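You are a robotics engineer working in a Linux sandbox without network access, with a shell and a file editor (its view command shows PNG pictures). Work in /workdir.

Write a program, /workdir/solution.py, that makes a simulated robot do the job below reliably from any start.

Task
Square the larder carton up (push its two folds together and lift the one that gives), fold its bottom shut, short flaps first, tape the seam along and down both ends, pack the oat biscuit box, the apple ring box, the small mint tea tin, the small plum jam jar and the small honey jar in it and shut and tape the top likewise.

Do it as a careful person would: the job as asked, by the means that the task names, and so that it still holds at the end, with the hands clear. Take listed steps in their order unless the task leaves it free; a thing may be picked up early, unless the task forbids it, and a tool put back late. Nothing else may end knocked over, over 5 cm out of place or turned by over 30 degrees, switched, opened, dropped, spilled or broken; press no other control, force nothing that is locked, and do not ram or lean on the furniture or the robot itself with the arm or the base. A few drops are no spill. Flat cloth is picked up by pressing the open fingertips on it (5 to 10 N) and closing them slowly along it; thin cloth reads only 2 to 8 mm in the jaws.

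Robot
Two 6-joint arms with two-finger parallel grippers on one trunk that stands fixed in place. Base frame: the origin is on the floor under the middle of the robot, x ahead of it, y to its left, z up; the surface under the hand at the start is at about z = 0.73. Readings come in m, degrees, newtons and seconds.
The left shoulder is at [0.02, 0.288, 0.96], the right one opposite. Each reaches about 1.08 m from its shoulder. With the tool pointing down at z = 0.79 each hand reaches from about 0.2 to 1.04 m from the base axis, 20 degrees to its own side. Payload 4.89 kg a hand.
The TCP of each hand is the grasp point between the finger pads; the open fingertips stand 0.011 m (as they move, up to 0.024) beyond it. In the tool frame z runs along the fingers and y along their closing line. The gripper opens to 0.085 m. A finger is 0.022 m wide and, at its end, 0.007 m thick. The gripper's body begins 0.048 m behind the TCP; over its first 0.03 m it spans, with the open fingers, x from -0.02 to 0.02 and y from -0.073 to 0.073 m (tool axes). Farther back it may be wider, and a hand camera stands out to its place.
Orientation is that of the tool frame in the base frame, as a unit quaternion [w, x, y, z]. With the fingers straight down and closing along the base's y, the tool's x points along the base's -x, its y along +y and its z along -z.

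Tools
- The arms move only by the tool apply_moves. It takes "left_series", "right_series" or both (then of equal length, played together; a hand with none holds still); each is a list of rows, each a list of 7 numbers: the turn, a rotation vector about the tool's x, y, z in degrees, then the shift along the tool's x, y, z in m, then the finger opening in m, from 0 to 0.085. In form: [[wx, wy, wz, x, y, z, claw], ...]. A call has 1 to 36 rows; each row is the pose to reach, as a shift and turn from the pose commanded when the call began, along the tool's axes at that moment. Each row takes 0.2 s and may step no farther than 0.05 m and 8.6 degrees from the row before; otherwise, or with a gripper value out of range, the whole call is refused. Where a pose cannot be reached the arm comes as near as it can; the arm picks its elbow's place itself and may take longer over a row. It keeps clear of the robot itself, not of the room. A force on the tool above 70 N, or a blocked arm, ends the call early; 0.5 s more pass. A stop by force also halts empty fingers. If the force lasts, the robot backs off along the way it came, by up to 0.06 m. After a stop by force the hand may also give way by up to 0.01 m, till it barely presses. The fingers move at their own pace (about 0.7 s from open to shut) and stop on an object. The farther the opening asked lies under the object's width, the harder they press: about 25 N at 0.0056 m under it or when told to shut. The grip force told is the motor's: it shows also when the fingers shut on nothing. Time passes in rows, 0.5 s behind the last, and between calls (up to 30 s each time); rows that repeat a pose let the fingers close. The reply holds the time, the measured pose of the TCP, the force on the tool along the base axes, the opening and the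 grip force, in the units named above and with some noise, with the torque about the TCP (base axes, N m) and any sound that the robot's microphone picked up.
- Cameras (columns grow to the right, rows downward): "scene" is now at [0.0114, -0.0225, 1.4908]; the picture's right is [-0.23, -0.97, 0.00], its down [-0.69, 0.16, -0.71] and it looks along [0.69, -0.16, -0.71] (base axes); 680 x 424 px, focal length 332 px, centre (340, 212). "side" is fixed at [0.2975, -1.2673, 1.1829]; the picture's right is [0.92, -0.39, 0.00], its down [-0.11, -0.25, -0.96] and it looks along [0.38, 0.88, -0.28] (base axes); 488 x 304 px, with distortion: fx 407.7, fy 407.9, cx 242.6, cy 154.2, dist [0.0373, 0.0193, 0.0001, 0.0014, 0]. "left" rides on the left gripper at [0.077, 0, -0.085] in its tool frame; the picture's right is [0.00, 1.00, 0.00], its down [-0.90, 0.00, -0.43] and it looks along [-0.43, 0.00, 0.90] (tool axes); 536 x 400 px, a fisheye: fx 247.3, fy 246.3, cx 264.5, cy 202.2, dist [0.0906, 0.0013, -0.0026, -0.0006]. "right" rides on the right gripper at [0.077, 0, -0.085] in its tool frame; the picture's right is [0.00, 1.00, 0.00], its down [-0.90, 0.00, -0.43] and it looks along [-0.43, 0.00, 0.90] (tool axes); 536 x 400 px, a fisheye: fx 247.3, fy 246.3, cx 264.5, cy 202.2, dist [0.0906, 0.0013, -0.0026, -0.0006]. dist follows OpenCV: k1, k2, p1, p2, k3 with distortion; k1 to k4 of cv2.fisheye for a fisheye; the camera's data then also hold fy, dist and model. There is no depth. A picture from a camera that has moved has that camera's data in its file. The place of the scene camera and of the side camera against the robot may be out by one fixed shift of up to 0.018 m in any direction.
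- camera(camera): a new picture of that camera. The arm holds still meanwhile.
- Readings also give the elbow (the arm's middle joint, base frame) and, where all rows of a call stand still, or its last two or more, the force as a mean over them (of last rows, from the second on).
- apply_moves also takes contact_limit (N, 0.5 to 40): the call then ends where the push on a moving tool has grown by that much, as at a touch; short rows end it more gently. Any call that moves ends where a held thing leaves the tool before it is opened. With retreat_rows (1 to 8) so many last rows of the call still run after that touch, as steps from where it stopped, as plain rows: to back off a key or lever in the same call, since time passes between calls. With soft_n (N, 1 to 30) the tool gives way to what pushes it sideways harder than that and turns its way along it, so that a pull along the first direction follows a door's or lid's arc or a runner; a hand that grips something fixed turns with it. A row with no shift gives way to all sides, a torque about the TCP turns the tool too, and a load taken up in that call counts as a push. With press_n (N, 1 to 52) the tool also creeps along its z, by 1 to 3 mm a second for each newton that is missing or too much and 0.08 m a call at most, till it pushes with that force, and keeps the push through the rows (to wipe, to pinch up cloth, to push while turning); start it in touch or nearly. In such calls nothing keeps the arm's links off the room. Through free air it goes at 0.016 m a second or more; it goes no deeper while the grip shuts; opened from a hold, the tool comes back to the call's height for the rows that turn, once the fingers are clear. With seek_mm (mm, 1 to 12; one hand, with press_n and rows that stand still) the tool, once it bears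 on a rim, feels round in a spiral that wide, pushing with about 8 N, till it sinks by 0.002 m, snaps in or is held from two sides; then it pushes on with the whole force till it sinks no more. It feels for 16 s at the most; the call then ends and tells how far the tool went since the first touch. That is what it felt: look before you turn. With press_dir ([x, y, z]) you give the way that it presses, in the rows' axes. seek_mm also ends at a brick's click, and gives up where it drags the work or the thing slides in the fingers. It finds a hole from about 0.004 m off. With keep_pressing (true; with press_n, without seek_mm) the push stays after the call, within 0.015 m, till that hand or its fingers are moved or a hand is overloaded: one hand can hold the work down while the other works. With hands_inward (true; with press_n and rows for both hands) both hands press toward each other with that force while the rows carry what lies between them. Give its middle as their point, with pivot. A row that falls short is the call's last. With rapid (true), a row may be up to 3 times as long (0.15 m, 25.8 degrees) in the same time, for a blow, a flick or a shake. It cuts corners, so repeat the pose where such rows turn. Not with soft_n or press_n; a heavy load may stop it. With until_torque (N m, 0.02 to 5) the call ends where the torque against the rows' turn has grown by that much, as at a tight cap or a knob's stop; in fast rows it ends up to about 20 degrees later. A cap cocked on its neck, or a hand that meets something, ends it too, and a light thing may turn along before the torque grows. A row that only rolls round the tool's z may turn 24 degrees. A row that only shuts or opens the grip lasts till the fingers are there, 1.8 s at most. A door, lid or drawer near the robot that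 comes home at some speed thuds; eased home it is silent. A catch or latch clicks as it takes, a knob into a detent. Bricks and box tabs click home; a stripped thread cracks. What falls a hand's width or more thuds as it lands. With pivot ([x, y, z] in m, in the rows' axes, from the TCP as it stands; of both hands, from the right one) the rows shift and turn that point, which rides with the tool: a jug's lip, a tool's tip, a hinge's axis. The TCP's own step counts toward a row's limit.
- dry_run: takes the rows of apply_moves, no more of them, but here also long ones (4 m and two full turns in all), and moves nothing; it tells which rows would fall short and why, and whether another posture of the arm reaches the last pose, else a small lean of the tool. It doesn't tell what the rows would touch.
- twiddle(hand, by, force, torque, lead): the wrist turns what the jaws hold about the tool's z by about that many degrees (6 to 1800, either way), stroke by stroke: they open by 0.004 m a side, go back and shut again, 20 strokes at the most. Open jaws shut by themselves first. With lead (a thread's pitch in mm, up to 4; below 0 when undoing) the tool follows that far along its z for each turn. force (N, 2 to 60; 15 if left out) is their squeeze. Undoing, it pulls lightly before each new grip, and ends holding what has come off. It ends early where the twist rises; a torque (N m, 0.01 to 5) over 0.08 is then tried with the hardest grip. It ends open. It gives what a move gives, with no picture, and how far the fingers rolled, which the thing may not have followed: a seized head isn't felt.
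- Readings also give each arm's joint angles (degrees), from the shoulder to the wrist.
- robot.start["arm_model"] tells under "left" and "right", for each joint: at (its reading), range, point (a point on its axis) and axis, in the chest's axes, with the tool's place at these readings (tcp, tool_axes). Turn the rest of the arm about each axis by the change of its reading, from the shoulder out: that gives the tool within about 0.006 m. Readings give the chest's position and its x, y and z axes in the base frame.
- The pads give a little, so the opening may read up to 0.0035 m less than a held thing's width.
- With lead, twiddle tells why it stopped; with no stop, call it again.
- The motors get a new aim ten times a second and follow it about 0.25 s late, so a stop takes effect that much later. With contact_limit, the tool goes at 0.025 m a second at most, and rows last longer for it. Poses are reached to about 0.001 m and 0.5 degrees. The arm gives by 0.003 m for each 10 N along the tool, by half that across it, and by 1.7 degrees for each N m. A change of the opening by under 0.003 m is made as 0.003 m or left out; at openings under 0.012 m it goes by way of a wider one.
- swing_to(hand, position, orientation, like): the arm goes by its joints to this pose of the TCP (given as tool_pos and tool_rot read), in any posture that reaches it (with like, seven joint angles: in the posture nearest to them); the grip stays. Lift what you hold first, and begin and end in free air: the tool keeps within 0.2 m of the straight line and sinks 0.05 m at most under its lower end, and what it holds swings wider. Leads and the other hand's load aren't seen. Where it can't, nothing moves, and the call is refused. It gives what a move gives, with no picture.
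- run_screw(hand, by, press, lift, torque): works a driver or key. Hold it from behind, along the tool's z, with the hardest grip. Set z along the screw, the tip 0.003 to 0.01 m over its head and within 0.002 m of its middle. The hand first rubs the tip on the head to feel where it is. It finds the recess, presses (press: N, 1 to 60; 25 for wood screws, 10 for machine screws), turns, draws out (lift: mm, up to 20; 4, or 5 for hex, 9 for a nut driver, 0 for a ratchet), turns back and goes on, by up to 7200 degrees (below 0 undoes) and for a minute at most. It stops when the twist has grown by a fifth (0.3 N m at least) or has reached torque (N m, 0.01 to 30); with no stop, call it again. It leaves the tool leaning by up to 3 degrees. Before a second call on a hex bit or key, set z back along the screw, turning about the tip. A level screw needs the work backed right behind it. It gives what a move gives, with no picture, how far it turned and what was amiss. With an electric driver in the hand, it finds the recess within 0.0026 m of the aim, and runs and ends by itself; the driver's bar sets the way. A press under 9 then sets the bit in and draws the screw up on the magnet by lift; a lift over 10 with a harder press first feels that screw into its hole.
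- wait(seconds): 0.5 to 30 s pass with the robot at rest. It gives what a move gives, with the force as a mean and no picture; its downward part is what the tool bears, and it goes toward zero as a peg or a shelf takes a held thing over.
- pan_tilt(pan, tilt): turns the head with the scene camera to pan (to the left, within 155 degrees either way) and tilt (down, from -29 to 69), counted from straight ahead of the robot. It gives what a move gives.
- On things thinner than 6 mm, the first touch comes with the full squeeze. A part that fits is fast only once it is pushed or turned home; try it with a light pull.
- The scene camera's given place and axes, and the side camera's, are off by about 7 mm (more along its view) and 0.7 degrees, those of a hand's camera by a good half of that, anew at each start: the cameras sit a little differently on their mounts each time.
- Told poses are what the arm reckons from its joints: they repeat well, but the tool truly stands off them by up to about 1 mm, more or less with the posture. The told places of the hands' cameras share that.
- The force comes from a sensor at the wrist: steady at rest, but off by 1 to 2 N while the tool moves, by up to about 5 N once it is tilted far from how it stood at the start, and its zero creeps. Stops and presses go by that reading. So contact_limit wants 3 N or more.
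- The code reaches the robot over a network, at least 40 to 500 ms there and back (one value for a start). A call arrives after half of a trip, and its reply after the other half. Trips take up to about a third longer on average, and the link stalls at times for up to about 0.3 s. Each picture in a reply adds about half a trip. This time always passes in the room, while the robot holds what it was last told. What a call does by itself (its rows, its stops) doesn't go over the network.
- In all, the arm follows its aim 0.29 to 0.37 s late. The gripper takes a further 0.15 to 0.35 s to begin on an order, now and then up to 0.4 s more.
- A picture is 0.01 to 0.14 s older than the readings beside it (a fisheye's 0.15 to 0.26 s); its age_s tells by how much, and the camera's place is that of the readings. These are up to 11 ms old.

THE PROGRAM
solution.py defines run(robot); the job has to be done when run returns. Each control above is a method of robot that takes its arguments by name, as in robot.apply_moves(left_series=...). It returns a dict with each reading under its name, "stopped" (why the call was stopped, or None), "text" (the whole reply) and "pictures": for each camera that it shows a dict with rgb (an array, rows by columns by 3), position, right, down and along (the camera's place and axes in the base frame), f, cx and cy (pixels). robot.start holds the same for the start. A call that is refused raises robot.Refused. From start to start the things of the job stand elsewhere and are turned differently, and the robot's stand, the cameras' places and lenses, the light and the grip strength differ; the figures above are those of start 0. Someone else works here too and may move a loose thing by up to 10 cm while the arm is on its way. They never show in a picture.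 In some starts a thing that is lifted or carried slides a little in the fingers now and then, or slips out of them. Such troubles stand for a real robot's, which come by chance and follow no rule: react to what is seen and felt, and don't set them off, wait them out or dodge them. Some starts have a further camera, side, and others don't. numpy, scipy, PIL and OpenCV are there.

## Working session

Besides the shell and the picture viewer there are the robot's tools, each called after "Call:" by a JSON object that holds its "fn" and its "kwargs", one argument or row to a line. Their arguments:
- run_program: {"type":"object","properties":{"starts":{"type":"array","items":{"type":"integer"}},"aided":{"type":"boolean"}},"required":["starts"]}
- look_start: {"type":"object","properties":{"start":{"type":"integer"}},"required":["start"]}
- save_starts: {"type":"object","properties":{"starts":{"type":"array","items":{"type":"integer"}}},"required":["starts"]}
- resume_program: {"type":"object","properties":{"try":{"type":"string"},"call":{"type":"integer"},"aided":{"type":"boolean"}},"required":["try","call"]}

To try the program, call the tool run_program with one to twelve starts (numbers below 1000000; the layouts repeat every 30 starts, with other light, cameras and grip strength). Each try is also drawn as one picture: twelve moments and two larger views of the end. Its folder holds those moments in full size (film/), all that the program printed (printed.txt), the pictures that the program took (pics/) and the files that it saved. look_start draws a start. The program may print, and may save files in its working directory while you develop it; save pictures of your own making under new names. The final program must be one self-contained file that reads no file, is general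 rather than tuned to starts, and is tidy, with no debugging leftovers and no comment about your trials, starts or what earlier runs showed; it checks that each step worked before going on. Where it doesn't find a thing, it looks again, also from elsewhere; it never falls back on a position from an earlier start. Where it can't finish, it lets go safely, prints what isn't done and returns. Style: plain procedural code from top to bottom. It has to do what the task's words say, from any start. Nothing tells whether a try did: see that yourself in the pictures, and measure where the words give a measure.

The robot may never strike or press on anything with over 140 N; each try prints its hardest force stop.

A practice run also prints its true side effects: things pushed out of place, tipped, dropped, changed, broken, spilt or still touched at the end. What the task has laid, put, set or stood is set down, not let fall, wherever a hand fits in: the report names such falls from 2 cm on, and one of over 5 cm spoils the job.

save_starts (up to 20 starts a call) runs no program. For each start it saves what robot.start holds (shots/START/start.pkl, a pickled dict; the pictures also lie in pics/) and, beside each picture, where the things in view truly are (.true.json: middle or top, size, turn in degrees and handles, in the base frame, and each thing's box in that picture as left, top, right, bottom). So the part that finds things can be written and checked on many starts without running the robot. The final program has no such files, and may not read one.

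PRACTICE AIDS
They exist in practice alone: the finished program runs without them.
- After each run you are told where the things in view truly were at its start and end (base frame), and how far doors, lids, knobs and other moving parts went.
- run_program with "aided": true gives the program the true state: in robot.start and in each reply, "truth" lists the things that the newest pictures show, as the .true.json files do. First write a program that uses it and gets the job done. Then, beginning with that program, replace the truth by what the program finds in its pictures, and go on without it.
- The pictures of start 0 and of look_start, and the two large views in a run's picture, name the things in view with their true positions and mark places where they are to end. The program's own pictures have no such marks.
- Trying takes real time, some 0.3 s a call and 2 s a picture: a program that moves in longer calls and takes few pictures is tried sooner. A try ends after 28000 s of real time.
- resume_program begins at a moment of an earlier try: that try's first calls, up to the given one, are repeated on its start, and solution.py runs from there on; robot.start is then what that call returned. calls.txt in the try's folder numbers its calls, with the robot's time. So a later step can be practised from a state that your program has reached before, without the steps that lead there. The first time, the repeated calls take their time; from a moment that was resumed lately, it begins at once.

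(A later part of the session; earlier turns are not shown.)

Call:
{"fn": "run_program", "kwargs": {
  "starts": [138,139,140,141,142,143,144,145,146,147,148,149]
}}

```text
start 138: the program ran to its end; ended at 1372 s after 363 calls; force stops 0; side effects: none; picture: runs/076_start138/film.png
truly, at the start (base frame, m): larder carton middle [0.791, -0.215, 0.732], turned -60.0 degrees; oat biscuit box middle [0.775, 0.129, 0.761], turned 69.0 degrees; larder carton inside top [0.752, -0.237, 0.808], turned -60.0 degrees; apple ring box middle [0.683, 0.14, 0.765], turned 69.0 degrees; small mint tea tin middle [0.738, 0.032, 0.774], turned 69.0 degrees; small plum jam jar middle [0.827, 0.013, 0.771], turned 69.0 degrees; small honey jar middle [0.861, 0.102, 0.771], turned 69.0 degrees; larder carton left bottom flap middle [0.7, -0.227, 0.738], turned to 0.0 degrees (shut 90.0, open 0.0); larder carton front bottom flap middle [0.714, -0.259, 0.732], turned to 0.0 degrees (shut 90.0, open 0.0); larder carton back bottom flap middle [0.789, -0.389, 0.741], turned to 0.0 degrees (shut 90.0, open 0.0); larder carton left wall middle [0.773, -0.185, 0.738], turned to 2.0 degrees (shut 90.0, open 0.0); larder carton right bottom flap middle [0.81, -0.418, 0.734], turned to -0.0 degrees (shut 90.0, open 0.0); larder carton back wall middle [0.866, -0.345, 0.741], turned to 178.0 degrees (shut 90.0, open 0.0); larder goods board middle [0.76, 0.089, 0.735], turned 69.0 degrees; larder carton right wall middle [0.884, -0.375, 0.734], turned to 2.0 degrees (shut 90.0, open 0.0); larder carton left top flap middle [0.846, -0.142, 0.738], turned to 0.0 degrees (shut 90.0, open 0.0)
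truly, at the end (base frame, m): larder carton middle [0.791, -0.203, 0.782], turned -45.0 degrees; oat biscuit box middle [0.684, -0.242, 0.758], turned 135.0 degrees; larder carton inside top [0.737, -0.257, 0.738], turned -45.0 degrees; apple ring box middle [0.754, -0.32, 0.762], turned -45.0 degrees; small mint tea tin middle [0.764, -0.23, 0.767], turned -135.0 degrees; small plum jam jar middle [0.712, -0.185, 0.768], turned -169.0 degrees; small honey jar middle [0.81, -0.283, 0.768], turned -4.0 degrees
truly, parts that move: larder carton left bottom flap turns from 90 (shut) to 0 (open) degrees: 0 at the start, 0 to 113.5 on the way, 89.7 at the end; larder carton front bottom flap turns from 90 (shut) to 0 (open) degrees: 0 at the start, 0 to 90.3 on the way, 90 at the end; larder carton back bottom flap turns from 90 (shut) to 0 (open) degrees: 0 at the start, -3.8 to 90.3 on the way, 90 at the end; larder carton left wall turns from 90 (shut) to 0 (open) degrees: 2 at the start, 2 to 135 on the way, 88.7 at the end; larder carton right bottom flap turns from 90 (shut) to 0 (open) degrees: -0 at the start, -0 to 128.8 on the way, 89.7 at the end; larder carton back wall turns from 90 (shut) to 0 (open) degrees: 178 at the start, 45 to 178 on the way, 91.3 at the end; larder carton right wall turns from 90 (shut) to 0 (open) degrees: 2 at the start, 2 to 135 on the way, 88.7 at the end; larder carton left top flap turns from 90 (shut) to 0 (open) degrees: 0 at the start, 0 to 113.4 on the way, 90 at the end
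The carton is packed and taped shut.

start 139: the program ran to its end; ended at 1698 s after 443 calls; force stops 0; side effects: none; picture: runs/076_start139/film.png
truly, at the start (base frame, m): larder carton middle [0.715, -0.219, 0.732], turned -65.0 degrees; oat biscuit box middle [0.898, 0.1, 0.761], turned -9.0 degrees; larder carton inside top [0.675, -0.238, 0.808], turned -65.0 degrees; apple ring box middle [0.89, 0.192, 0.765], turned -9.0 degrees; small mint tea tin middle [0.795, 0.115, 0.774], turned -9.0 degrees; small plum jam jar middle [0.796, 0.024, 0.771], turned -9.0 degrees; small honey jar middle [0.891, 0.01, 0.771], turned -9.0 degrees; larder carton back bottom flap middle [0.697, -0.392, 0.741], turned to 0.0 degrees (shut 90.0, open 0.0); larder carton right bottom flap middle [0.716, -0.422, 0.734], turned to -0.0 degrees (shut 90.0, open 0.0); larder carton back wall middle [0.778, -0.355, 0.741], turned to 178.0 degrees (shut 90.0, open 0.0); larder carton front bottom flap middle [0.634, -0.256, 0.732], turned to 0.0 degrees (shut 90.0, open 0.0); blue tape gun middle [0.757, -0.596, 0.759], turned 1.0 degrees; larder carton left bottom flap middle [0.623, -0.223, 0.738], turned to 0.0 degrees (shut 90.0, open 0.0); larder carton back top flap middle [0.859, -0.317, 0.741], turned to 0.0 degrees (shut 90.0, open 0.0); larder carton left wall middle [0.7, -0.187, 0.738], turned to 2.0 degrees (shut 90.0, open 0.0); larder carton front top flap middle [0.796, -0.181, 0.732], turned to 0.0 degrees (shut 90.0, open 0.0)
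truly, at the end (base frame, m): larder carton middle [0.782, -0.201, 0.782], turned -45.0 degrees; oat biscuit box middle [0.674, -0.24, 0.758], turned 134.0 degrees; larder carton inside top [0.728, -0.256, 0.738], turned -45.0 degrees; apple ring box middle [0.742, -0.322, 0.762], turned -47.0 degrees; small mint tea tin middle [0.755, -0.233, 0.767], turned -136.0 degrees; small plum jam jar middle [0.708, -0.184, 0.768], turned 111.0 degrees; small honey jar middle [0.8, -0.281, 0.768], turned -69.0 degrees
truly, parts that move: larder carton back bottom flap turns from 90 (shut) to 0 (open) degrees: 0 at the start, -9.2 to 90.3 on the way, 90 at the end; larder carton right bottom flap turns from 90 (shut) to 0 (open) degrees: -0 at the start, -0 to 115.4 on the way, 89.7 at the end; larder carton back wall turns from 90 (shut) to 0 (open) degrees: 178 at the start, 45 to 178 on the way, 90.6 at the end; larder carton front bottom flap turns from 90 (shut) to 0 (open) degrees: 0 at the start, -1 to 90.3 on the way, 90 at the end; larder carton left bottom flap turns from 90 (shut) to 0 (open) degrees: 0 at the start, 0 to 123.9 on the way, 89.7 at the end; larder carton back top flap turns from 90 (shut) to 0 (open) degrees: 0 at the start, -7.5 to 90.3 on the way, 90.2 at the end; larder carton left wall turns from 90 (shut) to 0 (open) degrees: 2 at the start, 2 to 135 on the way, 89.3 at the end; larder carton front top flap turns from 90 (shut) to 0 (open) degrees: 0 at the start, 0 to 90.3 on the way, 90.3 at the end
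square the carton up: the carton had to be pushed clear of its neighbours first
tape the top: it slipped out of the fingers
The carton is packed and taped shut.

start 140: the program ran to its end; ended at 1853 s after 512 calls; force stops 0; side effects: none; picture: runs/076_start140/film.png
truly, at the start (base frame, m): larder carton middle [0.801, -0.269, 0.732], turned -68.0 degrees; oat biscuit box middle [0.873, 0.142, 0.761], turned 135.0 degrees; larder carton inside top [0.76, -0.286, 0.808], turned -68.0 degrees; apple ring box middle [0.824, 0.064, 0.765], turned 135.0 degrees; small mint tea tin middle [0.946, 0.068, 0.774], turned 135.0 degrees; small plum jam jar middle [1.0, 0.141, 0.771], turned 135.0 degrees; small honey jar middle [0.933, 0.21, 0.771], turned 135.0 degrees; larder carton back bottom flap middle [0.775, -0.442, 0.741], turned to 0.0 degrees (shut 90.0, open 0.0); larder carton right bottom flap middle [0.792, -0.473, 0.734], turned to -0.0 degrees (shut 90.0, open 0.0); larder carton front bottom flap middle [0.719, -0.303, 0.732], turned to 0.0 degrees (shut 90.0, open 0.0); larder carton back wall middle [0.857, -0.408, 0.741], turned to 178.0 degrees (shut 90.0, open 0.0); larder carton left bottom flap middle [0.709, -0.269, 0.738], turned to 0.0 degrees (shut 90.0, open 0.0); blue tape gun middle [0.842, -0.632, 0.759], turned -23.0 degrees; larder carton left wall middle [0.788, -0.237, 0.738], turned to 2.0 degrees (shut 90.0, open 0.0); larder carton back top flap middle [0.94, -0.375, 0.741], turned to 0.0 degrees (shut 90.0, open 0.0); larder carton front top flap middle [0.883, -0.236, 0.732], turned to 0.0 degrees (shut 90.0, open 0.0)
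truly, at the end (base frame, m): larder carton middle [0.843, -0.223, 0.782], turned -45.0 degrees; oat biscuit box middle [0.735, -0.261, 0.758], turned -46.0 degrees; larder carton inside top [0.789, -0.277, 0.738], turned -45.0 degrees; apple ring box middle [0.803, -0.343, 0.762], turned 133.0 degrees; small mint tea tin middle [0.809, -0.257, 0.759], turned -135.0 degrees; small plum jam jar middle [0.761, -0.21, 0.768], turned -78.0 degrees; small honey jar middle [0.857, -0.305, 0.768], turned 58.0 degrees
truly, parts that move: larder carton back bottom flap turns from 90 (shut) to 0 (open) degrees: 0 at the start, -7.7 to 90.3 on the way, 90 at the end; larder carton right bottom flap turns from 90 (shut) to 0 (open) degrees: -0 at the start, -0 to 120.1 on the way, 89.7 at the end; larder carton front bottom flap turns from 90 (shut) to 0 (open) degrees: 0 at the start, 0 to 90.3 on the way, 90 at the end; larder carton back wall turns from 90 (shut) to 0 (open) degrees: 178 at the start, 45 to 178 on the way, 90.5 at the end; larder carton left bottom flap turns from 90 (shut) to 0 (open) degrees: 0 at the start, 0 to 120.5 on the way, 89.7 at the end; larder carton left wall turns from 90 (shut) to 0 (open) degrees: 2 at the start, 2 to 135 on the way, 89.5 at the end; larder carton back top flap turns from 90 (shut) to 0 (open) degrees: 0 at the start, -7.5 to 90.3 on the way, 90.2 at the end; larder carton front top flap turns from 90 (shut) to 0 (open) degrees: 0 at the start, 0 to 90.3 on the way, 90.3 at the end
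square the carton up: the carton had to be pushed clear of its neighbours first
tape the bottom: it slipped out of the fingers
tape the bottom: it slipped out of the fingers
tape the bottom: the right hand cannot reach
take the hand away: the right hand cannot reach
pack the mint tea tin: it slipped out of the fingers
The carton is packed and taped shut.

start 141: the program ran to its end; ended at 1647 s after 457 calls; force stops 0; side effects: none; picture: runs/076_start141/film.png
truly, at the start (base frame, m): larder carton middle [0.855, -0.129, 0.732], turned -98.0 degrees; oat biscuit box middle [0.944, 0.298, 0.761], turned 31.0 degrees; larder carton inside top [0.811, -0.122, 0.808], turned -98.0 degrees; apple ring box middle [0.878, 0.364, 0.765], turned 31.0 degrees; small mint tea tin middle [0.854, 0.245, 0.774], turned 31.0 degrees; small plum jam jar middle [0.912, 0.175, 0.771], turned 31.0 degrees; small honey jar middle [0.995, 0.224, 0.771], turned 31.0 degrees; larder carton back bottom flap middle [0.746, -0.265, 0.741], turned to 0.0 degrees (shut 90.0, open 0.0); larder carton front bottom flap middle [0.767, -0.116, 0.732], turned to 0.0 degrees (shut 90.0, open 0.0); larder carton right bottom flap middle [0.745, -0.3, 0.734], turned to -0.0 degrees (shut 90.0, open 0.0); larder carton left bottom flap middle [0.775, -0.082, 0.738], turned to 0.0 degrees (shut 90.0, open 0.0)
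truly, at the end (base frame, m): larder carton middle [0.894, -0.106, 0.782], turned -46.0 degrees; oat biscuit box middle [0.784, -0.146, 0.758], turned 133.0 degrees; larder carton inside top [0.838, -0.159, 0.738], turned -46.0 degrees; apple ring box middle [0.852, -0.223, 0.762], turned -47.0 degrees; small mint tea tin middle [0.865, -0.135, 0.767], turned -136.0 degrees; small plum jam jar middle [0.819, -0.086, 0.768], turned 178.0 degrees; small honey jar middle [0.911, -0.184, 0.768], turned 0.0 degrees
truly, parts that move: larder carton back bottom flap turns from 90 (shut) to 0 (open) degrees: 0 at the start, -7 to 90.3 on the way, 90 at the end; larder carton front bottom flap turns from 90 (shut) to 0 (open) degrees: 0 at the start, -1.2 to 90.3 on the way, 90 at the end; larder carton right bottom flap turns from 90 (shut) to 0 (open) degrees: -0 at the start, -0 to 123.6 on the way, 89.7 at the end; larder carton left bottom flap turns from 90 (shut) to 0 (open) degrees: 0 at the start, 0 to 114 on the way, 89.7 at the end; larder carton back wall turns from 90 (shut) to 0 (open) degrees: 178 at the start, 45 to 178 on the way, 90.5 at the end; larder carton left wall turns from 90 (shut) to 0 (open) degrees: 2 at the start, 2 to 135 on the way, 89.5 at the end; larder carton back top flap turns from 90 (shut) to 0 (open) degrees: 0 at the start, -4.7 to 90.3 on the way, 90.2 at the end; larder carton front top flap turns from 90 (shut) to 0 (open) degrees: 0 at the start, -0.1 to 90.3 on the way, 90.3 at the end
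pack the mint tea tin: the mint tea tin is not in the jaws
The carton is packed and taped shut.

start 142: the program ran to its end; ended at 1463 s after 391 calls; force stops 0; side effects: none; picture: runs/076_start142/film.png
truly, at the start (base frame, m): oat biscuit box middle [0.956, 0.063, 0.761], turned -34.0 degrees; larder carton inside top [0.776, -0.213, 0.808], turned -92.0 degrees; apple ring box middle [0.988, 0.15, 0.765], turned -34.0 degrees; small mint tea tin middle [0.87, 0.122, 0.774], turned -34.0 degrees; small plum jam jar middle [0.831, 0.04, 0.771], turned -34.0 degrees; small honey jar middle [0.91, -0.014, 0.771], turned -34.0 degrees; larder carton back bottom flap middle [0.727, -0.361, 0.741], turned to 0.0 degrees (shut 90.0, open 0.0); larder carton front bottom flap middle [0.732, -0.211, 0.732], turned to 0.0 degrees (shut 90.0, open 0.0); larder carton left bottom flap middle [0.737, -0.176, 0.738], turned to 0.0 degrees (shut 90.0, open 0.0); larder carton right bottom flap middle [0.73, -0.396, 0.734], turned to -0.0 degrees (shut 90.0, open 0.0); larder carton back wall middle [0.816, -0.364, 0.741], turned to 178.0 degrees (shut 90.0, open 0.0); larder carton left wall middle [0.822, -0.179, 0.738], turned to 2.0 degrees (shut 90.0, open 0.0); larder carton right wall middle [0.815, -0.399, 0.734], turned to 2.0 degrees (shut 90.0, open 0.0)
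truly, at the end (base frame, m): larder carton middle [0.882, -0.173, 0.782], turned -46.0 degrees; oat biscuit box middle [0.772, -0.209, 0.758], turned -46.0 degrees; larder carton inside top [0.827, -0.226, 0.738], turned -46.0 degrees; apple ring box middle [0.839, -0.29, 0.762], turned -48.0 degrees; small mint tea tin middle [0.851, -0.201, 0.767], turned -136.0 degrees; small plum jam jar middle [0.804, -0.15, 0.768], turned 84.0 degrees; small honey jar middle [0.898, -0.254, 0.768], turned -96.0 degrees
truly, parts that move: larder carton back bottom flap turns from 90 (shut) to 0 (open) degrees: 0 at the start, -6.6 to 90.3 on the way, 90 at the end; larder carton front bottom flap turns from 90 (shut) to 0 (open) degrees: 0 at the start, -0.5 to 90.3 on the way, 90 at the end; larder carton left bottom flap turns from 90 (shut) to 0 (open) degrees: 0 at the start, 0 to 113.4 on the way, 89.7 at the end; larder carton right bottom flap turns from 90 (shut) to 0 (open) degrees: -0 at the start, -0 to 125.4 on the way, 89.7 at the end; larder carton back wall turns from 90 (shut) to 0 (open) degrees: 178 at the start, 45.2 to 178 on the way, 90.9 at the end; larder carton left wall turns from 90 (shut) to 0 (open) degrees: 2 at the start, 2 to 134.8 on the way, 89.1 at the end; larder carton right wall turns from 90 (shut) to 0 (open) degrees: 2 at the start, 2 to 134.8 on the way, 89.1 at the end; larder carton back top flap turns from 90 (shut) to 0 (open) degrees: 0 at the start, -6.9 to 90.3 on the way, 90.2 at the end
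The carton is packed and taped shut.

start 143: the program ran to its end; ended at 1547 s after 429 calls; force stops 0; side effects: none; picture: runs/076_start143/film.png
truly, at the start (base frame, m): oat biscuit box middle [0.837, 0.271, 0.761], turned -1.0 degrees; larder carton inside top [0.767, -0.014, 0.808], turned -98.0 degrees; apple ring box middle [0.817, 0.362, 0.765], turned -1.0 degrees; small mint tea tin middle [0.733, 0.274, 0.774], turned -1.0 degrees; small plum jam jar middle [0.745, 0.183, 0.771], turned -1.0 degrees; small honey jar middle [0.841, 0.181, 0.771], turned -1.0 degrees; larder carton back bottom flap middle [0.704, -0.156, 0.741], turned to 0.0 degrees (shut 90.0, open 0.0); larder carton right bottom flap middle [0.703, -0.192, 0.734], turned to -0.0 degrees (shut 90.0, open 0.0); larder carton front bottom flap middle [0.723, -0.008, 0.732], turned to 0.0 degrees (shut 90.0, open 0.0); larder carton back wall middle [0.792, -0.168, 0.741], turned to 178.0 degrees (shut 90.0, open 0.0); larder carton left bottom flap middle [0.732, 0.026, 0.738], turned to 0.0 degrees (shut 90.0, open 0.0); larder carton right wall middle [0.787, -0.203, 0.734], turned to 2.0 degrees (shut 90.0, open 0.0); larder goods board middle [0.795, 0.272, 0.735], turned -1.0 degrees; larder carton left wall middle [0.816, 0.015, 0.738], turned to 2.0 degrees (shut 90.0, open 0.0); larder carton back top flap middle [0.88, -0.18, 0.741], turned to 0.0 degrees (shut 90.0, open 0.0); larder carton right top flap middle [0.871, -0.214, 0.734], turned to -0.0 degrees (shut 90.0, open 0.0)
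truly, at the end (base frame, m): larder carton middle [0.845, -0.085, 0.782], turned -45.0 degrees; oat biscuit box middle [0.737, -0.127, 0.758], turned 135.0 degrees; larder carton inside top [0.79, -0.14, 0.738], turned -45.0 degrees; apple ring box middle [0.801, -0.201, 0.762], turned -45.0 degrees; small mint tea tin middle [0.817, -0.114, 0.767], turned -45.0 degrees; small plum jam jar middle [0.765, -0.074, 0.768], turned 101.0 degrees; small honey jar middle [0.857, -0.163, 0.768], turned -79.0 degrees
truly, parts that move: larder carton back bottom flap turns from 90 (shut) to 0 (open) degrees: 0 at the start, -7.6 to 90.3 on the way, 90 at the end; larder carton right bottom flap turns from 90 (shut) to 0 (open) degrees: -0 at the start, -0 to 113.6 on the way, 89.7 at the end; larder carton front bottom flap turns from 90 (shut) to 0 (open) degrees: 0 at the start, 0 to 90.3 on the way, 90 at the end; larder carton back wall turns from 90 (shut) to 0 (open) degrees: 178 at the start, 45 to 178 on the way, 90.6 at the end; larder carton left bottom flap turns from 90 (shut) to 0 (open) degrees: 0 at the start, 0 to 131.2 on the way, 89.7 at the end; larder carton right wall turns from 90 (shut) to 0 (open) degrees: 2 at the start, 2 to 135 on the way, 89.4 at the end; larder carton left wall turns from 90 (shut) to 0 (open) degrees: 2 at the start, 2 to 135 on the way, 89.4 at the end; larder carton back top flap turns from 90 (shut) to 0 (open) degrees: 0 at the start, -7.4 to 90.3 on the way, 90.2 at the end
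square the carton up: the carton had to be pushed clear of its neighbours first
The carton is packed and taped shut.

start 144: the program ran to its end; ended at 1369 s after 366 calls; force stops 0; side effects: none; picture: runs/076_start144/film.png
truly, at the start (base frame, m): larder carton middle [0.79, -0.285, 0.732], turned -90.0 degrees; oat biscuit box middle [0.854, 0.097, 0.761], turned 53.0 degrees; larder carton inside top [0.745, -0.285, 0.808], turned -90.0 degrees; apple ring box middle [0.769, 0.133, 0.765], turned 53.0 degrees; small mint tea tin middle [0.792, 0.013, 0.774], turned 53.0 degrees; small plum jam jar middle [0.872, -0.029, 0.771], turned 53.0 degrees; small honey jar middle [0.93, 0.047, 0.771], turned 53.0 degrees; larder carton back bottom flap middle [0.701, -0.435, 0.741], turned to 0.0 degrees (shut 90.0, open 0.0); larder carton right bottom flap middle [0.705, -0.47, 0.734], turned to -0.0 degrees (shut 90.0, open 0.0); larder carton front bottom flap middle [0.701, -0.285, 0.732], turned to 0.0 degrees (shut 90.0, open 0.0); larder carton back wall middle [0.79, -0.435, 0.741], turned to 178.0 degrees (shut 90.0, open 0.0); larder carton left bottom flap middle [0.705, -0.25, 0.738], turned to 0.0 degrees (shut 90.0, open 0.0); larder carton right wall middle [0.79, -0.47, 0.734], turned to 2.0 degrees (shut 90.0, open 0.0); larder goods board middle [0.829, 0.063, 0.735], turned 53.0 degrees; larder carton left wall middle [0.79, -0.25, 0.738], turned to 2.0 degrees (shut 90.0, open 0.0); larder carton back top flap middle [0.879, -0.435, 0.741], turned to 0.0 degrees (shut 90.0, open 0.0)
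truly, at the end (base frame, m): larder carton middle [0.836, -0.226, 0.782], turned -45.0 degrees; oat biscuit box middle [0.728, -0.264, 0.758], turned 135.0 degrees; larder carton inside top [0.782, -0.28, 0.738], turned -45.0 degrees; apple ring box middle [0.802, -0.34, 0.762], turned -45.0 degrees; small mint tea tin middle [0.809, -0.257, 0.767], turned 135.0 degrees; small plum jam jar middle [0.755, -0.214, 0.768], turned 169.0 degrees; small honey jar middle [0.856, -0.302, 0.768], turned -14.0 degrees
truly, parts that move: larder carton back bottom flap turns from 90 (shut) to 0 (open) degrees: 0 at the start, -5.2 to 90.3 on the way, 90 at the end; larder carton right bottom flap turns from 90 (shut) to 0 (open) degrees: -0 at the start, -0 to 113.4 on the way, 89.7 at the end; larder carton front bottom flap turns from 90 (shut) to 0 (open) degrees: 0 at the start, 0 to 90.3 on the way, 90 at the end; larder carton back wall turns from 90 (shut) to 0 (open) degrees: 178 at the start, 45 to 178 on the way, 90.3 at the end; larder carton left bottom flap turns from 90 (shut) to 0 (open) degrees: 0 at the start, 0 to 131.3 on the way, 89.7 at the end; larder carton right wall turns from 90 (shut) to 0 (open) degrees: 2 at the start, 2 to 135 on the way, 89.7 at the end; larder carton left wall turns from 90 (shut) to 0 (open) degrees: 2 at the start, 2 to 135 on the way, 89.7 at the end; larder carton back top flap turns from 90 (shut) to 0 (open) degrees: 0 at the start, -4.7 to 90.3 on the way, 90.2 at the end
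The carton is packed and taped shut.

start 145: the program ran to its end; ended at 1473 s after 382 calls; force stops 0; side effects: none; picture: runs/076_start145/film.png
truly, at the start (base frame, m): larder carton middle [0.709, -0.201, 0.732], turned -85.0 degrees; oat biscuit box middle [0.861, 0.087, 0.761], turned -14.0 degrees; larder carton inside top [0.665, -0.205, 0.808], turned -85.0 degrees; apple ring box middle [0.862, 0.179, 0.765], turned -14.0 degrees; small mint tea tin middle [0.76, 0.112, 0.774], turned -14.0 degrees; small plum jam jar middle [0.751, 0.022, 0.771], turned -14.0 degrees; small honey jar middle [0.844, -0.002, 0.771], turned -14.0 degrees; larder carton back bottom flap middle [0.635, -0.359, 0.741], turned to 0.0 degrees (shut 90.0, open 0.0); larder carton front bottom flap middle [0.621, -0.21, 0.732], turned to 0.1 degrees (shut 90.0, open 0.0); larder carton left bottom flap middle [0.621, -0.174, 0.738], turned to 0.0 degrees (shut 90.0, open 0.0); larder carton right bottom flap middle [0.642, -0.393, 0.734], turned to -0.0 degrees (shut 90.0, open 0.0); larder carton back wall middle [0.723, -0.351, 0.741], turned to 178.0 degrees (shut 90.0, open 0.0); larder carton left wall middle [0.706, -0.166, 0.738], turned to 2.0 degrees (shut 90.0, open 0.0); larder carton right wall middle [0.727, -0.386, 0.734], turned to 2.0 degrees (shut 90.0, open 0.0); larder carton back top flap middle [0.812, -0.342, 0.741], turned to 0.0 degrees (shut 90.0, open 0.0); larder carton left top flap middle [0.79, -0.158, 0.738], turned to 0.0 degrees (shut 90.0, open 0.0)
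truly, at the end (base frame, m): larder carton middle [0.73, -0.192, 0.782], turned -45.0 degrees; oat biscuit box middle [0.622, -0.235, 0.758], turned 135.0 degrees; larder carton inside top [0.676, -0.247, 0.738], turned -45.0 degrees; apple ring box middle [0.687, -0.311, 0.762], turned -44.0 degrees; small mint tea tin middle [0.703, -0.225, 0.767], turned -135.0 degrees; small plum jam jar middle [0.654, -0.176, 0.768], turned 89.0 degrees; small honey jar middle [0.742, -0.272, 0.768], turned -78.0 degrees; larder carton back top flap middle [0.644, -0.281, 0.856], turned to 52.5 degrees (shut 90.0, open 0.0)
truly, parts that move: larder carton back bottom flap turns from 90 (shut) to 0 (open) degrees: 0 at the start, -4.9 to 90.3 on the way, 90 at the end; larder carton front bottom flap turns from 90 (shut) to 0 (open) degrees: 0.1 at the start, 0.1 to 90.3 on the way, 90 at the end; larder carton left bottom flap turns from 90 (shut) to 0 (open) degrees: 0 at the start, 0 to 125.5 on the way, 89.7 at the end; larder carton right bottom flap turns from 90 (shut) to 0 (open) degrees: -0 at the start, -0 to 115 on the way, 89.7 at the end; larder carton back wall turns from 90 (shut) to 0 (open) degrees: 178 at the start, 45 to 178 on the way, 90.7 at the end; larder carton left wall turns from 90 (shut) to 0 (open) degrees: 2 at the start, 2 to 135 on the way, 89.3 at the end; larder carton right wall turns from 90 (shut) to 0 (open) degrees: 2 at the start, 2 to 135 on the way, 89.3 at the end; larder carton back top flap turns from 90 (shut) to 0 (open) degrees: 0 at the start, -4.2 to 90.3 on the way, 52.5 at the end
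pack the apple ring box: the apple ring box is not in the jaws
tape the top: it slipped out of the fingers
tape the top: the tape gun is not to be seen
tape the top: the tape gun is not to be seen
tape the top: the tape gun is not to be seen
Not done: tape the top

start 146: the program ran to its end; ended at 1650 s after 413 calls; force stops 0; side effects: none; picture: runs/076_start146/film.png
truly, at the start (base frame, m): larder carton middle [0.858, -0.316, 0.732], turned -89.0 degrees; oat biscuit box middle [0.916, 0.046, 0.761], turned -178.0 degrees; larder carton inside top [0.813, -0.317, 0.808], turned -89.0 degrees; apple ring box middle [0.941, -0.043, 0.765], turned -178.0 degrees; small mint tea tin middle [1.019, 0.05, 0.774], turned -178.0 degrees; small plum jam jar middle [1.002, 0.14, 0.771], turned -178.0 degrees; small honey jar middle [0.906, 0.136, 0.771], turned -178.0 degrees; larder carton back bottom flap middle [0.771, -0.467, 0.741], turned to 0.0 degrees (shut 90.0, open 0.0); larder carton right bottom flap middle [0.775, -0.502, 0.734], turned to -0.0 degrees (shut 90.0, open 0.0); larder goods board middle [0.958, 0.048, 0.735], turned -178.0 degrees; larder carton front bottom flap middle [0.769, -0.317, 0.732], turned to 0.0 degrees (shut 90.0, open 0.0); larder carton left bottom flap middle [0.772, -0.282, 0.738], turned to 0.0 degrees (shut 90.0, open 0.0); larder carton back wall middle [0.859, -0.466, 0.741], turned to 178.0 degrees (shut 90.0, open 0.0); larder carton right wall middle [0.86, -0.501, 0.734], turned to 2.0 degrees (shut 90.0, open 0.0)
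truly, at the end (base frame, m): larder carton middle [0.938, -0.248, 0.782], turned -50.0 degrees; oat biscuit box middle [0.827, -0.279, 0.758], turned -50.0 degrees; larder carton inside top [0.879, -0.297, 0.738], turned -50.0 degrees; apple ring box middle [0.888, -0.363, 0.762], turned 129.0 degrees; small mint tea tin middle [0.907, -0.275, 0.767], turned -139.0 degrees; small plum jam jar middle [0.86, -0.229, 0.768], turned -79.0 degrees; small honey jar middle [0.946, -0.328, 0.768], turned 102.0 degrees
truly, parts that move: larder carton back bottom flap turns from 90 (shut) to 0 (open) degrees: 0 at the start, -7.5 to 90.3 on the way, 90 at the end; larder carton right bottom flap turns from 90 (shut) to 0 (open) degrees: -0 at the start, -0 to 113.7 on the way, 89.7 at the end; larder carton front bottom flap turns from 90 (shut) to 0 (open) degrees: 0 at the start, 0 to 90.3 on the way, 90 at the end; larder carton left bottom flap turns from 90 (shut) to 0 (open) degrees: 0 at the start, 0 to 123.1 on the way, 89.7 at the end; larder carton back wall turns from 90 (shut) to 0 (open) degrees: 178 at the start, 45 to 178 on the way, 91 at the end; larder carton right wall turns from 90 (shut) to 0 (open) degrees: 2 at the start, 2 to 135 on the way, 89 at the end; larder carton back top flap turns from 90 (shut) to 0 (open) degrees: 0 at the start, -7.3 to 90.3 on the way, 90.3 at the end; larder carton right top flap turns from 90 (shut) to 0 (open) degrees: -0 at the start, -0 to 110.8 on the way, 90 at the end
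The carton is packed and taped shut.

start 147: the program ran to its end; ended at 2006 s after 361 calls; force stops 0; side effects: none; picture: runs/076_start147/film.png
truly, at the start (base frame, m): larder carton middle [0.776, -0.19, 0.732], turned -81.0 degrees; oat biscuit box middle [0.921, 0.118, 0.761], turned -14.0 degrees; larder carton inside top [0.732, -0.197, 0.808], turned -81.0 degrees; apple ring box middle [0.921, 0.211, 0.765], turned -14.0 degrees; small mint tea tin middle [0.82, 0.143, 0.774], turned -14.0 degrees; small plum jam jar middle [0.812, 0.052, 0.771], turned -14.0 degrees; small honey jar middle [0.905, 0.029, 0.771], turned -14.0 degrees; larder carton back bottom flap middle [0.713, -0.353, 0.741], turned to 0.0 degrees (shut 90.0, open 0.0); larder carton right bottom flap middle [0.722, -0.387, 0.734], turned to -0.0 degrees (shut 90.0, open 0.0); larder carton back wall middle [0.8, -0.338, 0.741], turned to 178.0 degrees (shut 90.0, open 0.0); larder carton right wall middle [0.806, -0.373, 0.734], turned to 2.0 degrees (shut 90.0, open 0.0); larder carton front bottom flap middle [0.688, -0.205, 0.732], turned to 0.0 degrees (shut 90.0, open 0.0); larder carton left bottom flap middle [0.686, -0.169, 0.738], turned to 0.0 degrees (shut 90.0, open 0.0); larder carton back top flap middle [0.888, -0.323, 0.741], turned to 0.0 degrees (shut 90.0, open 0.0); larder carton left wall middle [0.77, -0.155, 0.738], turned to 2.0 degrees (shut 90.0, open 0.0); larder carton front top flap middle [0.863, -0.175, 0.732], turned to 0.0 degrees (shut 90.0, open 0.0)
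truly, at the end (base frame, m): larder carton middle [0.842, -0.186, 0.782], turned -45.0 degrees; oat biscuit box middle [0.737, -0.234, 0.758], turned 135.0 degrees; larder carton inside top [0.787, -0.241, 0.738], turned -45.0 degrees; apple ring box middle [0.741, 0.223, 0.755], turned 76.0 degrees; small mint tea tin middle [0.824, 0.142, 0.774], turned -12.0 degrees; small plum jam jar middle [0.812, 0.052, 0.771], turned -14.0 degrees; small honey jar middle [0.905, 0.029, 0.771], turned -14.0 degrees
truly, parts that move: larder carton back bottom flap turns from 90 (shut) to 0 (open) degrees: 0 at the start, -7.5 to 90.3 on the way, 90.2 at the end; larder carton right bottom flap turns from 90 (shut) to 0 (open) degrees: -0 at the start, -0 to 112.2 on the way, 89.9 at the end; larder carton back wall turns from 90 (shut) to 0 (open) degrees: 178 at the start, 45 to 178 on the way, 90.9 at the end; larder carton right wall turns from 90 (shut) to 0 (open) degrees: 2 at the start, 2 to 135 on the way, 89.1 at the end; larder carton front bottom flap turns from 90 (shut) to 0 (open) degrees: 0 at the start, 0 to 90.3 on the way, 90.2 at the end; larder carton left bottom flap turns from 90 (shut) to 0 (open) degrees: 0 at the start, 0 to 130.2 on the way, 89.9 at the end; larder carton back top flap turns from 90 (shut) to 0 (open) degrees: 0 at the start, -7 to 1 on the way, -0.2 at the end; larder carton left wall turns from 90 (shut) to 0 (open) degrees: 2 at the start, 2 to 135 on the way, 89.1 at the end
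fold the bottom shut: edge of a long flap: the push is 0 N
pack the apple ring box: the apple ring box is not to be seen
pack the apple ring box: the apple ring box is not to be seen
pack the apple ring box: the apple ring box is not to be seen
pack the apple ring box: the apple ring box is not to be seen
Not done: pack the apple ring box; pack the mint tea tin; pack the plum jam jar; pack the honey jar; fold the top shut; tape the top

start 148: the program ran to its end; ended at 1416 s after 405 calls; force stops 0; side effects: none; picture: runs/076_start148/film.png
truly, at the start (base frame, m): larder carton middle [0.706, -0.169, 0.732], turned -30.0 degrees; oat biscuit box middle [0.575, 0.062, 0.761], turned -53.0 degrees; larder carton inside top [0.684, -0.207, 0.808], turned -30.0 degrees; apple ring box middle [0.634, 0.133, 0.765], turned -53.0 degrees; small mint tea tin middle [0.513, 0.145, 0.774], turned -53.0 degrees; small plum jam jar middle [0.449, 0.08, 0.771], turned -53.0 degrees; small honey jar middle [0.507, 0.003, 0.771], turned -53.0 degrees; larder carton left bottom flap middle [0.633, -0.225, 0.738], turned to 0.0 degrees (shut 90.0, open 0.0); larder carton front bottom flap middle [0.662, -0.246, 0.732], turned to 0.0 degrees (shut 90.0, open 0.0); larder goods board middle [0.55, 0.095, 0.735], turned -53.0 degrees; larder carton left wall middle [0.675, -0.151, 0.738], turned to 2.0 degrees (shut 90.0, open 0.0); larder carton back bottom flap middle [0.792, -0.32, 0.741], turned to 0.0 degrees (shut 90.0, open 0.0); larder carton right bottom flap middle [0.824, -0.334, 0.734], turned to -0.0 degrees (shut 90.0, open 0.0); larder carton back wall middle [0.836, -0.243, 0.741], turned to 178.0 degrees (shut 90.0, open 0.0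); larder carton left top flap middle [0.717, -0.077, 0.738], turned to 0.0 degrees (shut 90.0, open 0.0); larder carton front top flap middle [0.75, -0.092, 0.732], turned to 0.0 degrees (shut 90.0, open 0.0)
truly, at the end (base frame, m): larder carton middle [0.673, -0.292, 0.782], turned 135.0 degrees; oat biscuit box middle [0.672, -0.223, 0.758], turned 135.0 degrees; larder carton inside top [0.727, -0.238, 0.738], turned 135.0 degrees; apple ring box middle [0.741, -0.301, 0.762], turned -47.0 degrees; small mint tea tin middle [0.752, -0.212, 0.767], turned 45.0 degrees; small plum jam jar middle [0.707, -0.165, 0.768], turned 35.0 degrees; small honey jar middle [0.795, -0.257, 0.768], turned -127.0 degrees
truly, parts that move: larder carton left bottom flap turns from 90 (shut) to 0 (open) degrees: 0 at the start, 0 to 128.2 on the way, 89.7 at the end; larder carton front bottom flap turns from 90 (shut) to 0 (open) degrees: 0 at the start, 0 to 90.3 on the way, 90 at the end; larder carton left wall turns from 90 (shut) to 0 (open) degrees: 2 at the start, 2 to 134.9 on the way, 88.8 at the end; larder carton back bottom flap turns from 90 (shut) to 0 (open) degrees: 0 at the start, -7.5 to 90.3 on the way, 90 at the end; larder carton right bottom flap turns from 90 (shut) to 0 (open) degrees: -0 at the start, -0 to 113.6 on the way, 89.7 at the end; larder carton back wall turns from 90 (shut) to 0 (open) degrees: 178 at the start, 45.1 to 178 on the way, 91.2 at the end; larder carton left top flap turns from 90 (shut) to 0 (open) degrees: 0 at the start, 0 to 112 on the way, 90 at the end; larder carton front top flap turns from 90 (shut) to 0 (open) degrees: 0 at the start, -5 to 90.3 on the way, 90.2 at the end
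tip the carton over: stopped in row 5 (left hand): the arm was blocked (forearm on something outside); the commanded pose is now the measured one
tip the carton over: stopped in row 5 (left hand): the arm was blocked (forearm on something outside); the commanded pose is now the measured one
pack the mint tea tin: the mint tea tin is not in the jaws
pack the plum jam jar: it slipped out of the fingers
The carton is packed and taped shut.

start 149: the program ran to its end; ended at 1518 s after 427 calls; force stops 0; side effects: none; picture: runs/076_start149/film.png
truly, at the start (base frame, m): larder carton middle [0.844, -0.191, 0.732], turned -109.0 degrees; oat biscuit box middle [0.793, 0.101, 0.761], turned -132.0 degrees; larder carton inside top [0.802, -0.177, 0.808], turned -109.0 degrees; apple ring box middle [0.875, 0.057, 0.765], turned -132.0 degrees; small mint tea tin middle [0.862, 0.178, 0.774], turned -132.0 degrees; small plum jam jar middle [0.786, 0.228, 0.771], turned -132.0 degrees; small honey jar middle [0.722, 0.156, 0.771], turned -132.0 degrees; larder goods board middle [0.821, 0.132, 0.735], turned -132.0 degrees; larder carton back bottom flap middle [0.712, -0.304, 0.741], turned to 0.0 degrees (shut 90.0, open 0.0); larder carton right bottom flap middle [0.704, -0.339, 0.734], turned to -0.0 degrees (shut 90.0, open 0.0); larder carton front bottom flap middle [0.76, -0.162, 0.732], turned to 0.0 degrees (shut 90.0, open 0.0); larder carton left bottom flap middle [0.775, -0.13, 0.738], turned to 0.0 degrees (shut 90.0, open 0.0); larder carton back wall middle [0.796, -0.333, 0.741], turned to 178.0 degrees (shut 90.0, open 0.0); larder carton right wall middle [0.784, -0.366, 0.734], turned to 2.0 degrees (shut 90.0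, open 0.0); larder carton left wall middle [0.855, -0.158, 0.738], turned to 2.0 degrees (shut 90.0, open 0.0)
truly, at the end (base frame, m): larder carton middle [0.844, -0.215, 0.782], turned -45.0 degrees; oat biscuit box middle [0.738, -0.257, 0.758], turned -45.0 degrees; larder carton inside top [0.79, -0.269, 0.738], turned -45.0 degrees; apple ring box middle [0.804, -0.333, 0.762], turned 135.0 degrees; small mint tea tin middle [0.814, -0.253, 0.767], turned 137.0 degrees; small plum jam jar middle [0.767, -0.199, 0.768], turned -25.0 degrees; small honey jar middle [0.859, -0.296, 0.768], turned 150.0 degrees
truly, parts that move: larder carton back bottom flap turns from 90 (shut) to 0 (open) degrees: 0 at the start, -7.8 to 90.3 on the way, 90 at the end; larder carton right bottom flap turns from 90 (shut) to 0 (open) degrees: -0 at the start, -0 to 114.6 on the way, 89.7 at the end; larder carton front bottom flap turns from 90 (shut) to 0 (open) degrees: 0 at the start, 0 to 90.3 on the way, 90 at the end; larder carton left bottom flap turns from 90 (shut) to 0 (open) degrees: 0 at the start, 0 to 128.9 on the way, 89.7 at the end; larder carton back wall turns from 90 (shut) to 0 (open) degrees: 178 at the start, 45 to 178 on the way, 90.2 at the end; larder carton right wall turns from 90 (shut) to 0 (open) degrees: 2 at the start, 2 to 135 on the way, 89.8 at the end; larder carton left wall turns from 90 (shut) to 0 (open) degrees: 2 at the start, 2 to 135 on the way, 89.8 at the end; larder carton front top flap turns from 90 (shut) to 0 (open) degrees: 0 at the start, 0 to 90.3 on the way, 90.3 at the end
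fold the bottom shut: edge of a long flap: the push is 0 N
tape the bottom: it slipped out of the fingers
pack the mint tea tin: the mint tea tin is not in the jaws
The carton is packed and taped shut.
```

```bash
cd /workdir && for s in 140 145 147 148; do echo == $s; cat runs/076_start$s/printed.txt; ls runs/076_start$s | head; ls runs/076_start$s/pics | wc -l; done; cat rec.py; cat sheet.py
```

```text
== 140
square the carton up: the carton had to be pushed clear of its neighbours first
tape the bottom: it slipped out of the fingers
tape the bottom: it slipped out of the fingers
tape the bottom: the right hand cannot reach
take the hand away: the right hand cannot reach
pack the mint tea tin: it slipped out of the fingers
The carton is packed and taped shut.
calls.txt
film
film.png
pics
printed.txt
solution.py
168
== 145
pack the apple ring box: the apple ring box is not in the jaws
tape the top: it slipped out of the fingers
tape the top: the tape gun is not to be seen
tape the top: the tape gun is not to be seen
tape the top: the tape gun is not to be seen
Not done: tape the top
calls.txt
film
film.png
pics
printed.txt
solution.py
148
== 147
fold the bottom shut: edge of a long flap: the push is 0 N
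pack the apple ring box: the apple ring box is not to be seen
pack the apple ring box: the apple ring box is not to be seen
pack the apple ring box: the apple ring box is not to be seen
pack the apple ring box: the apple ring box is not to be seen
Not done: pack the apple ring box; pack the mint tea tin; pack the plum jam jar; pack the honey jar; fold the top shut; tape the top
calls.txt
film
film.png
pics
printed.txt
solution.py
170
== 148
tip the carton over: stopped in row 5 (left hand): the arm was blocked (forearm on something outside); the commanded pose is now the measured one
tip the carton over: stopped in row 5 (left hand): the arm was blocked (forearm on something outside); the commanded pose is now the measured one
pack the mint tea tin: the mint tea tin is not in the jaws
pack the plum jam jar: it slipped out of the fingers
The carton is packed and taped shut.
calls.txt
film
film.png
pics
printed.txt
solution.py
130
"""Offline access to the pictures and log of a run."""
import glob, json, os, re, numpy as np
from PIL import Image
import main as M
A = np.array
def pictures(d):
    calls = [int(l.split()[0]) for l in open(d + '/calls.txt') if l.split()[-1] == 'camera']
    fs = sorted((f for f in glob.glob(d + '/pics/*.png') if not os.path.basename(f).startswith('000')), key=lambda f: int(os.path.basename(f).split('_')[0]))
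    return dict(zip(calls[-len(fs):], fs))
def nums(s): return A([float(x) for x in re.findall(r'-?\d+\.?\d*(?:e-?\d+)?', s)])
def mount(d):
    for l in open(d + '/log.txt'):
        if 'calibration' in l: v = nums(l.split('calibration:')[1]); m = np.append(v[3:6] / 1000, v[6:9])
    return m
def view(f, m=np.zeros(6)):
    p = json.load(open(f[:-4] + '.json')); p['rgb'] = np.array(Image.open(f).convert('RGB'))
    return dict(M.remounted(M.develop(p), m), rgb=p['rgb'])
def entries(d, tag):
    L = open(d + '/log.txt').read().split('\n'); step = ''
    for i, l in enumerate(L):
        if l.startswith('=='): step = l[3:].split(' (')[0] if 'gun in hand' not in l else step
        m = re.match(r' +#(\d+) \d+s ' + tag + r': (.*)', l)
        if m: yield int(m.group(1)), step, m.group(2), L[i + 1]
def survey(d):
    """Redo the survey from a run's pictures; gives STATE's parts."""
    import pickle
    P = [f for _, f in sorted(pictures(d).items())]
    class R:
        i = 0
        def camera(self, camera):
            f = P[R.i]; R.i += 1; assert camera in f, (camera, f)
            p = json.load(open(f[:-4] + '.json')); p['rgb'] = np.array(Image.open(f).convert('RGB')); return {'pictures': {camera: p}}
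        def pan_tilt(self, **k): pass
    M.STATE.update({'robot': R(), 'goods': {}, 'scene shift': np.zeros(3), 'mount': {c: np.zeros(6) for c in ('scene', 'left', 'right')}})
    park, look = M.park, M.look
    M.park = lambda *a: None; M.look = lambda h, *a: M.snap(h)
    try: M.survey()
    finally: M.park, M.look = park, look
    return {k: v for k, v in M.STATE.items() if k != 'robot'}
import pickle,sys,numpy as np
from PIL import Image,ImageDraw
def sheet(ims,cols,path,labels=None):
    w=max(i.width for i in ims);h=max(i.height for i in ims)
    rows=(len(ims)+cols-1)//cols
    S=Image.new('RGB',(w*cols,h*rows))
    for k,i in enumerate(ims):
        S.paste(i,((k%cols)*w,(k//cols)*h))
        if labels:
            d=ImageDraw.Draw(S); d.rectangle(((k%cols)*w,(k//cols)*h,(k%cols)*w+6*len(str(labels[k]))+6,(k//cols)*h+12),fill=(0,0,0)); d.text(((k%cols)*w+3,(k//cols)*h+1),str(labels[k]),fill=(255,255,0))
    S.save(path)
```

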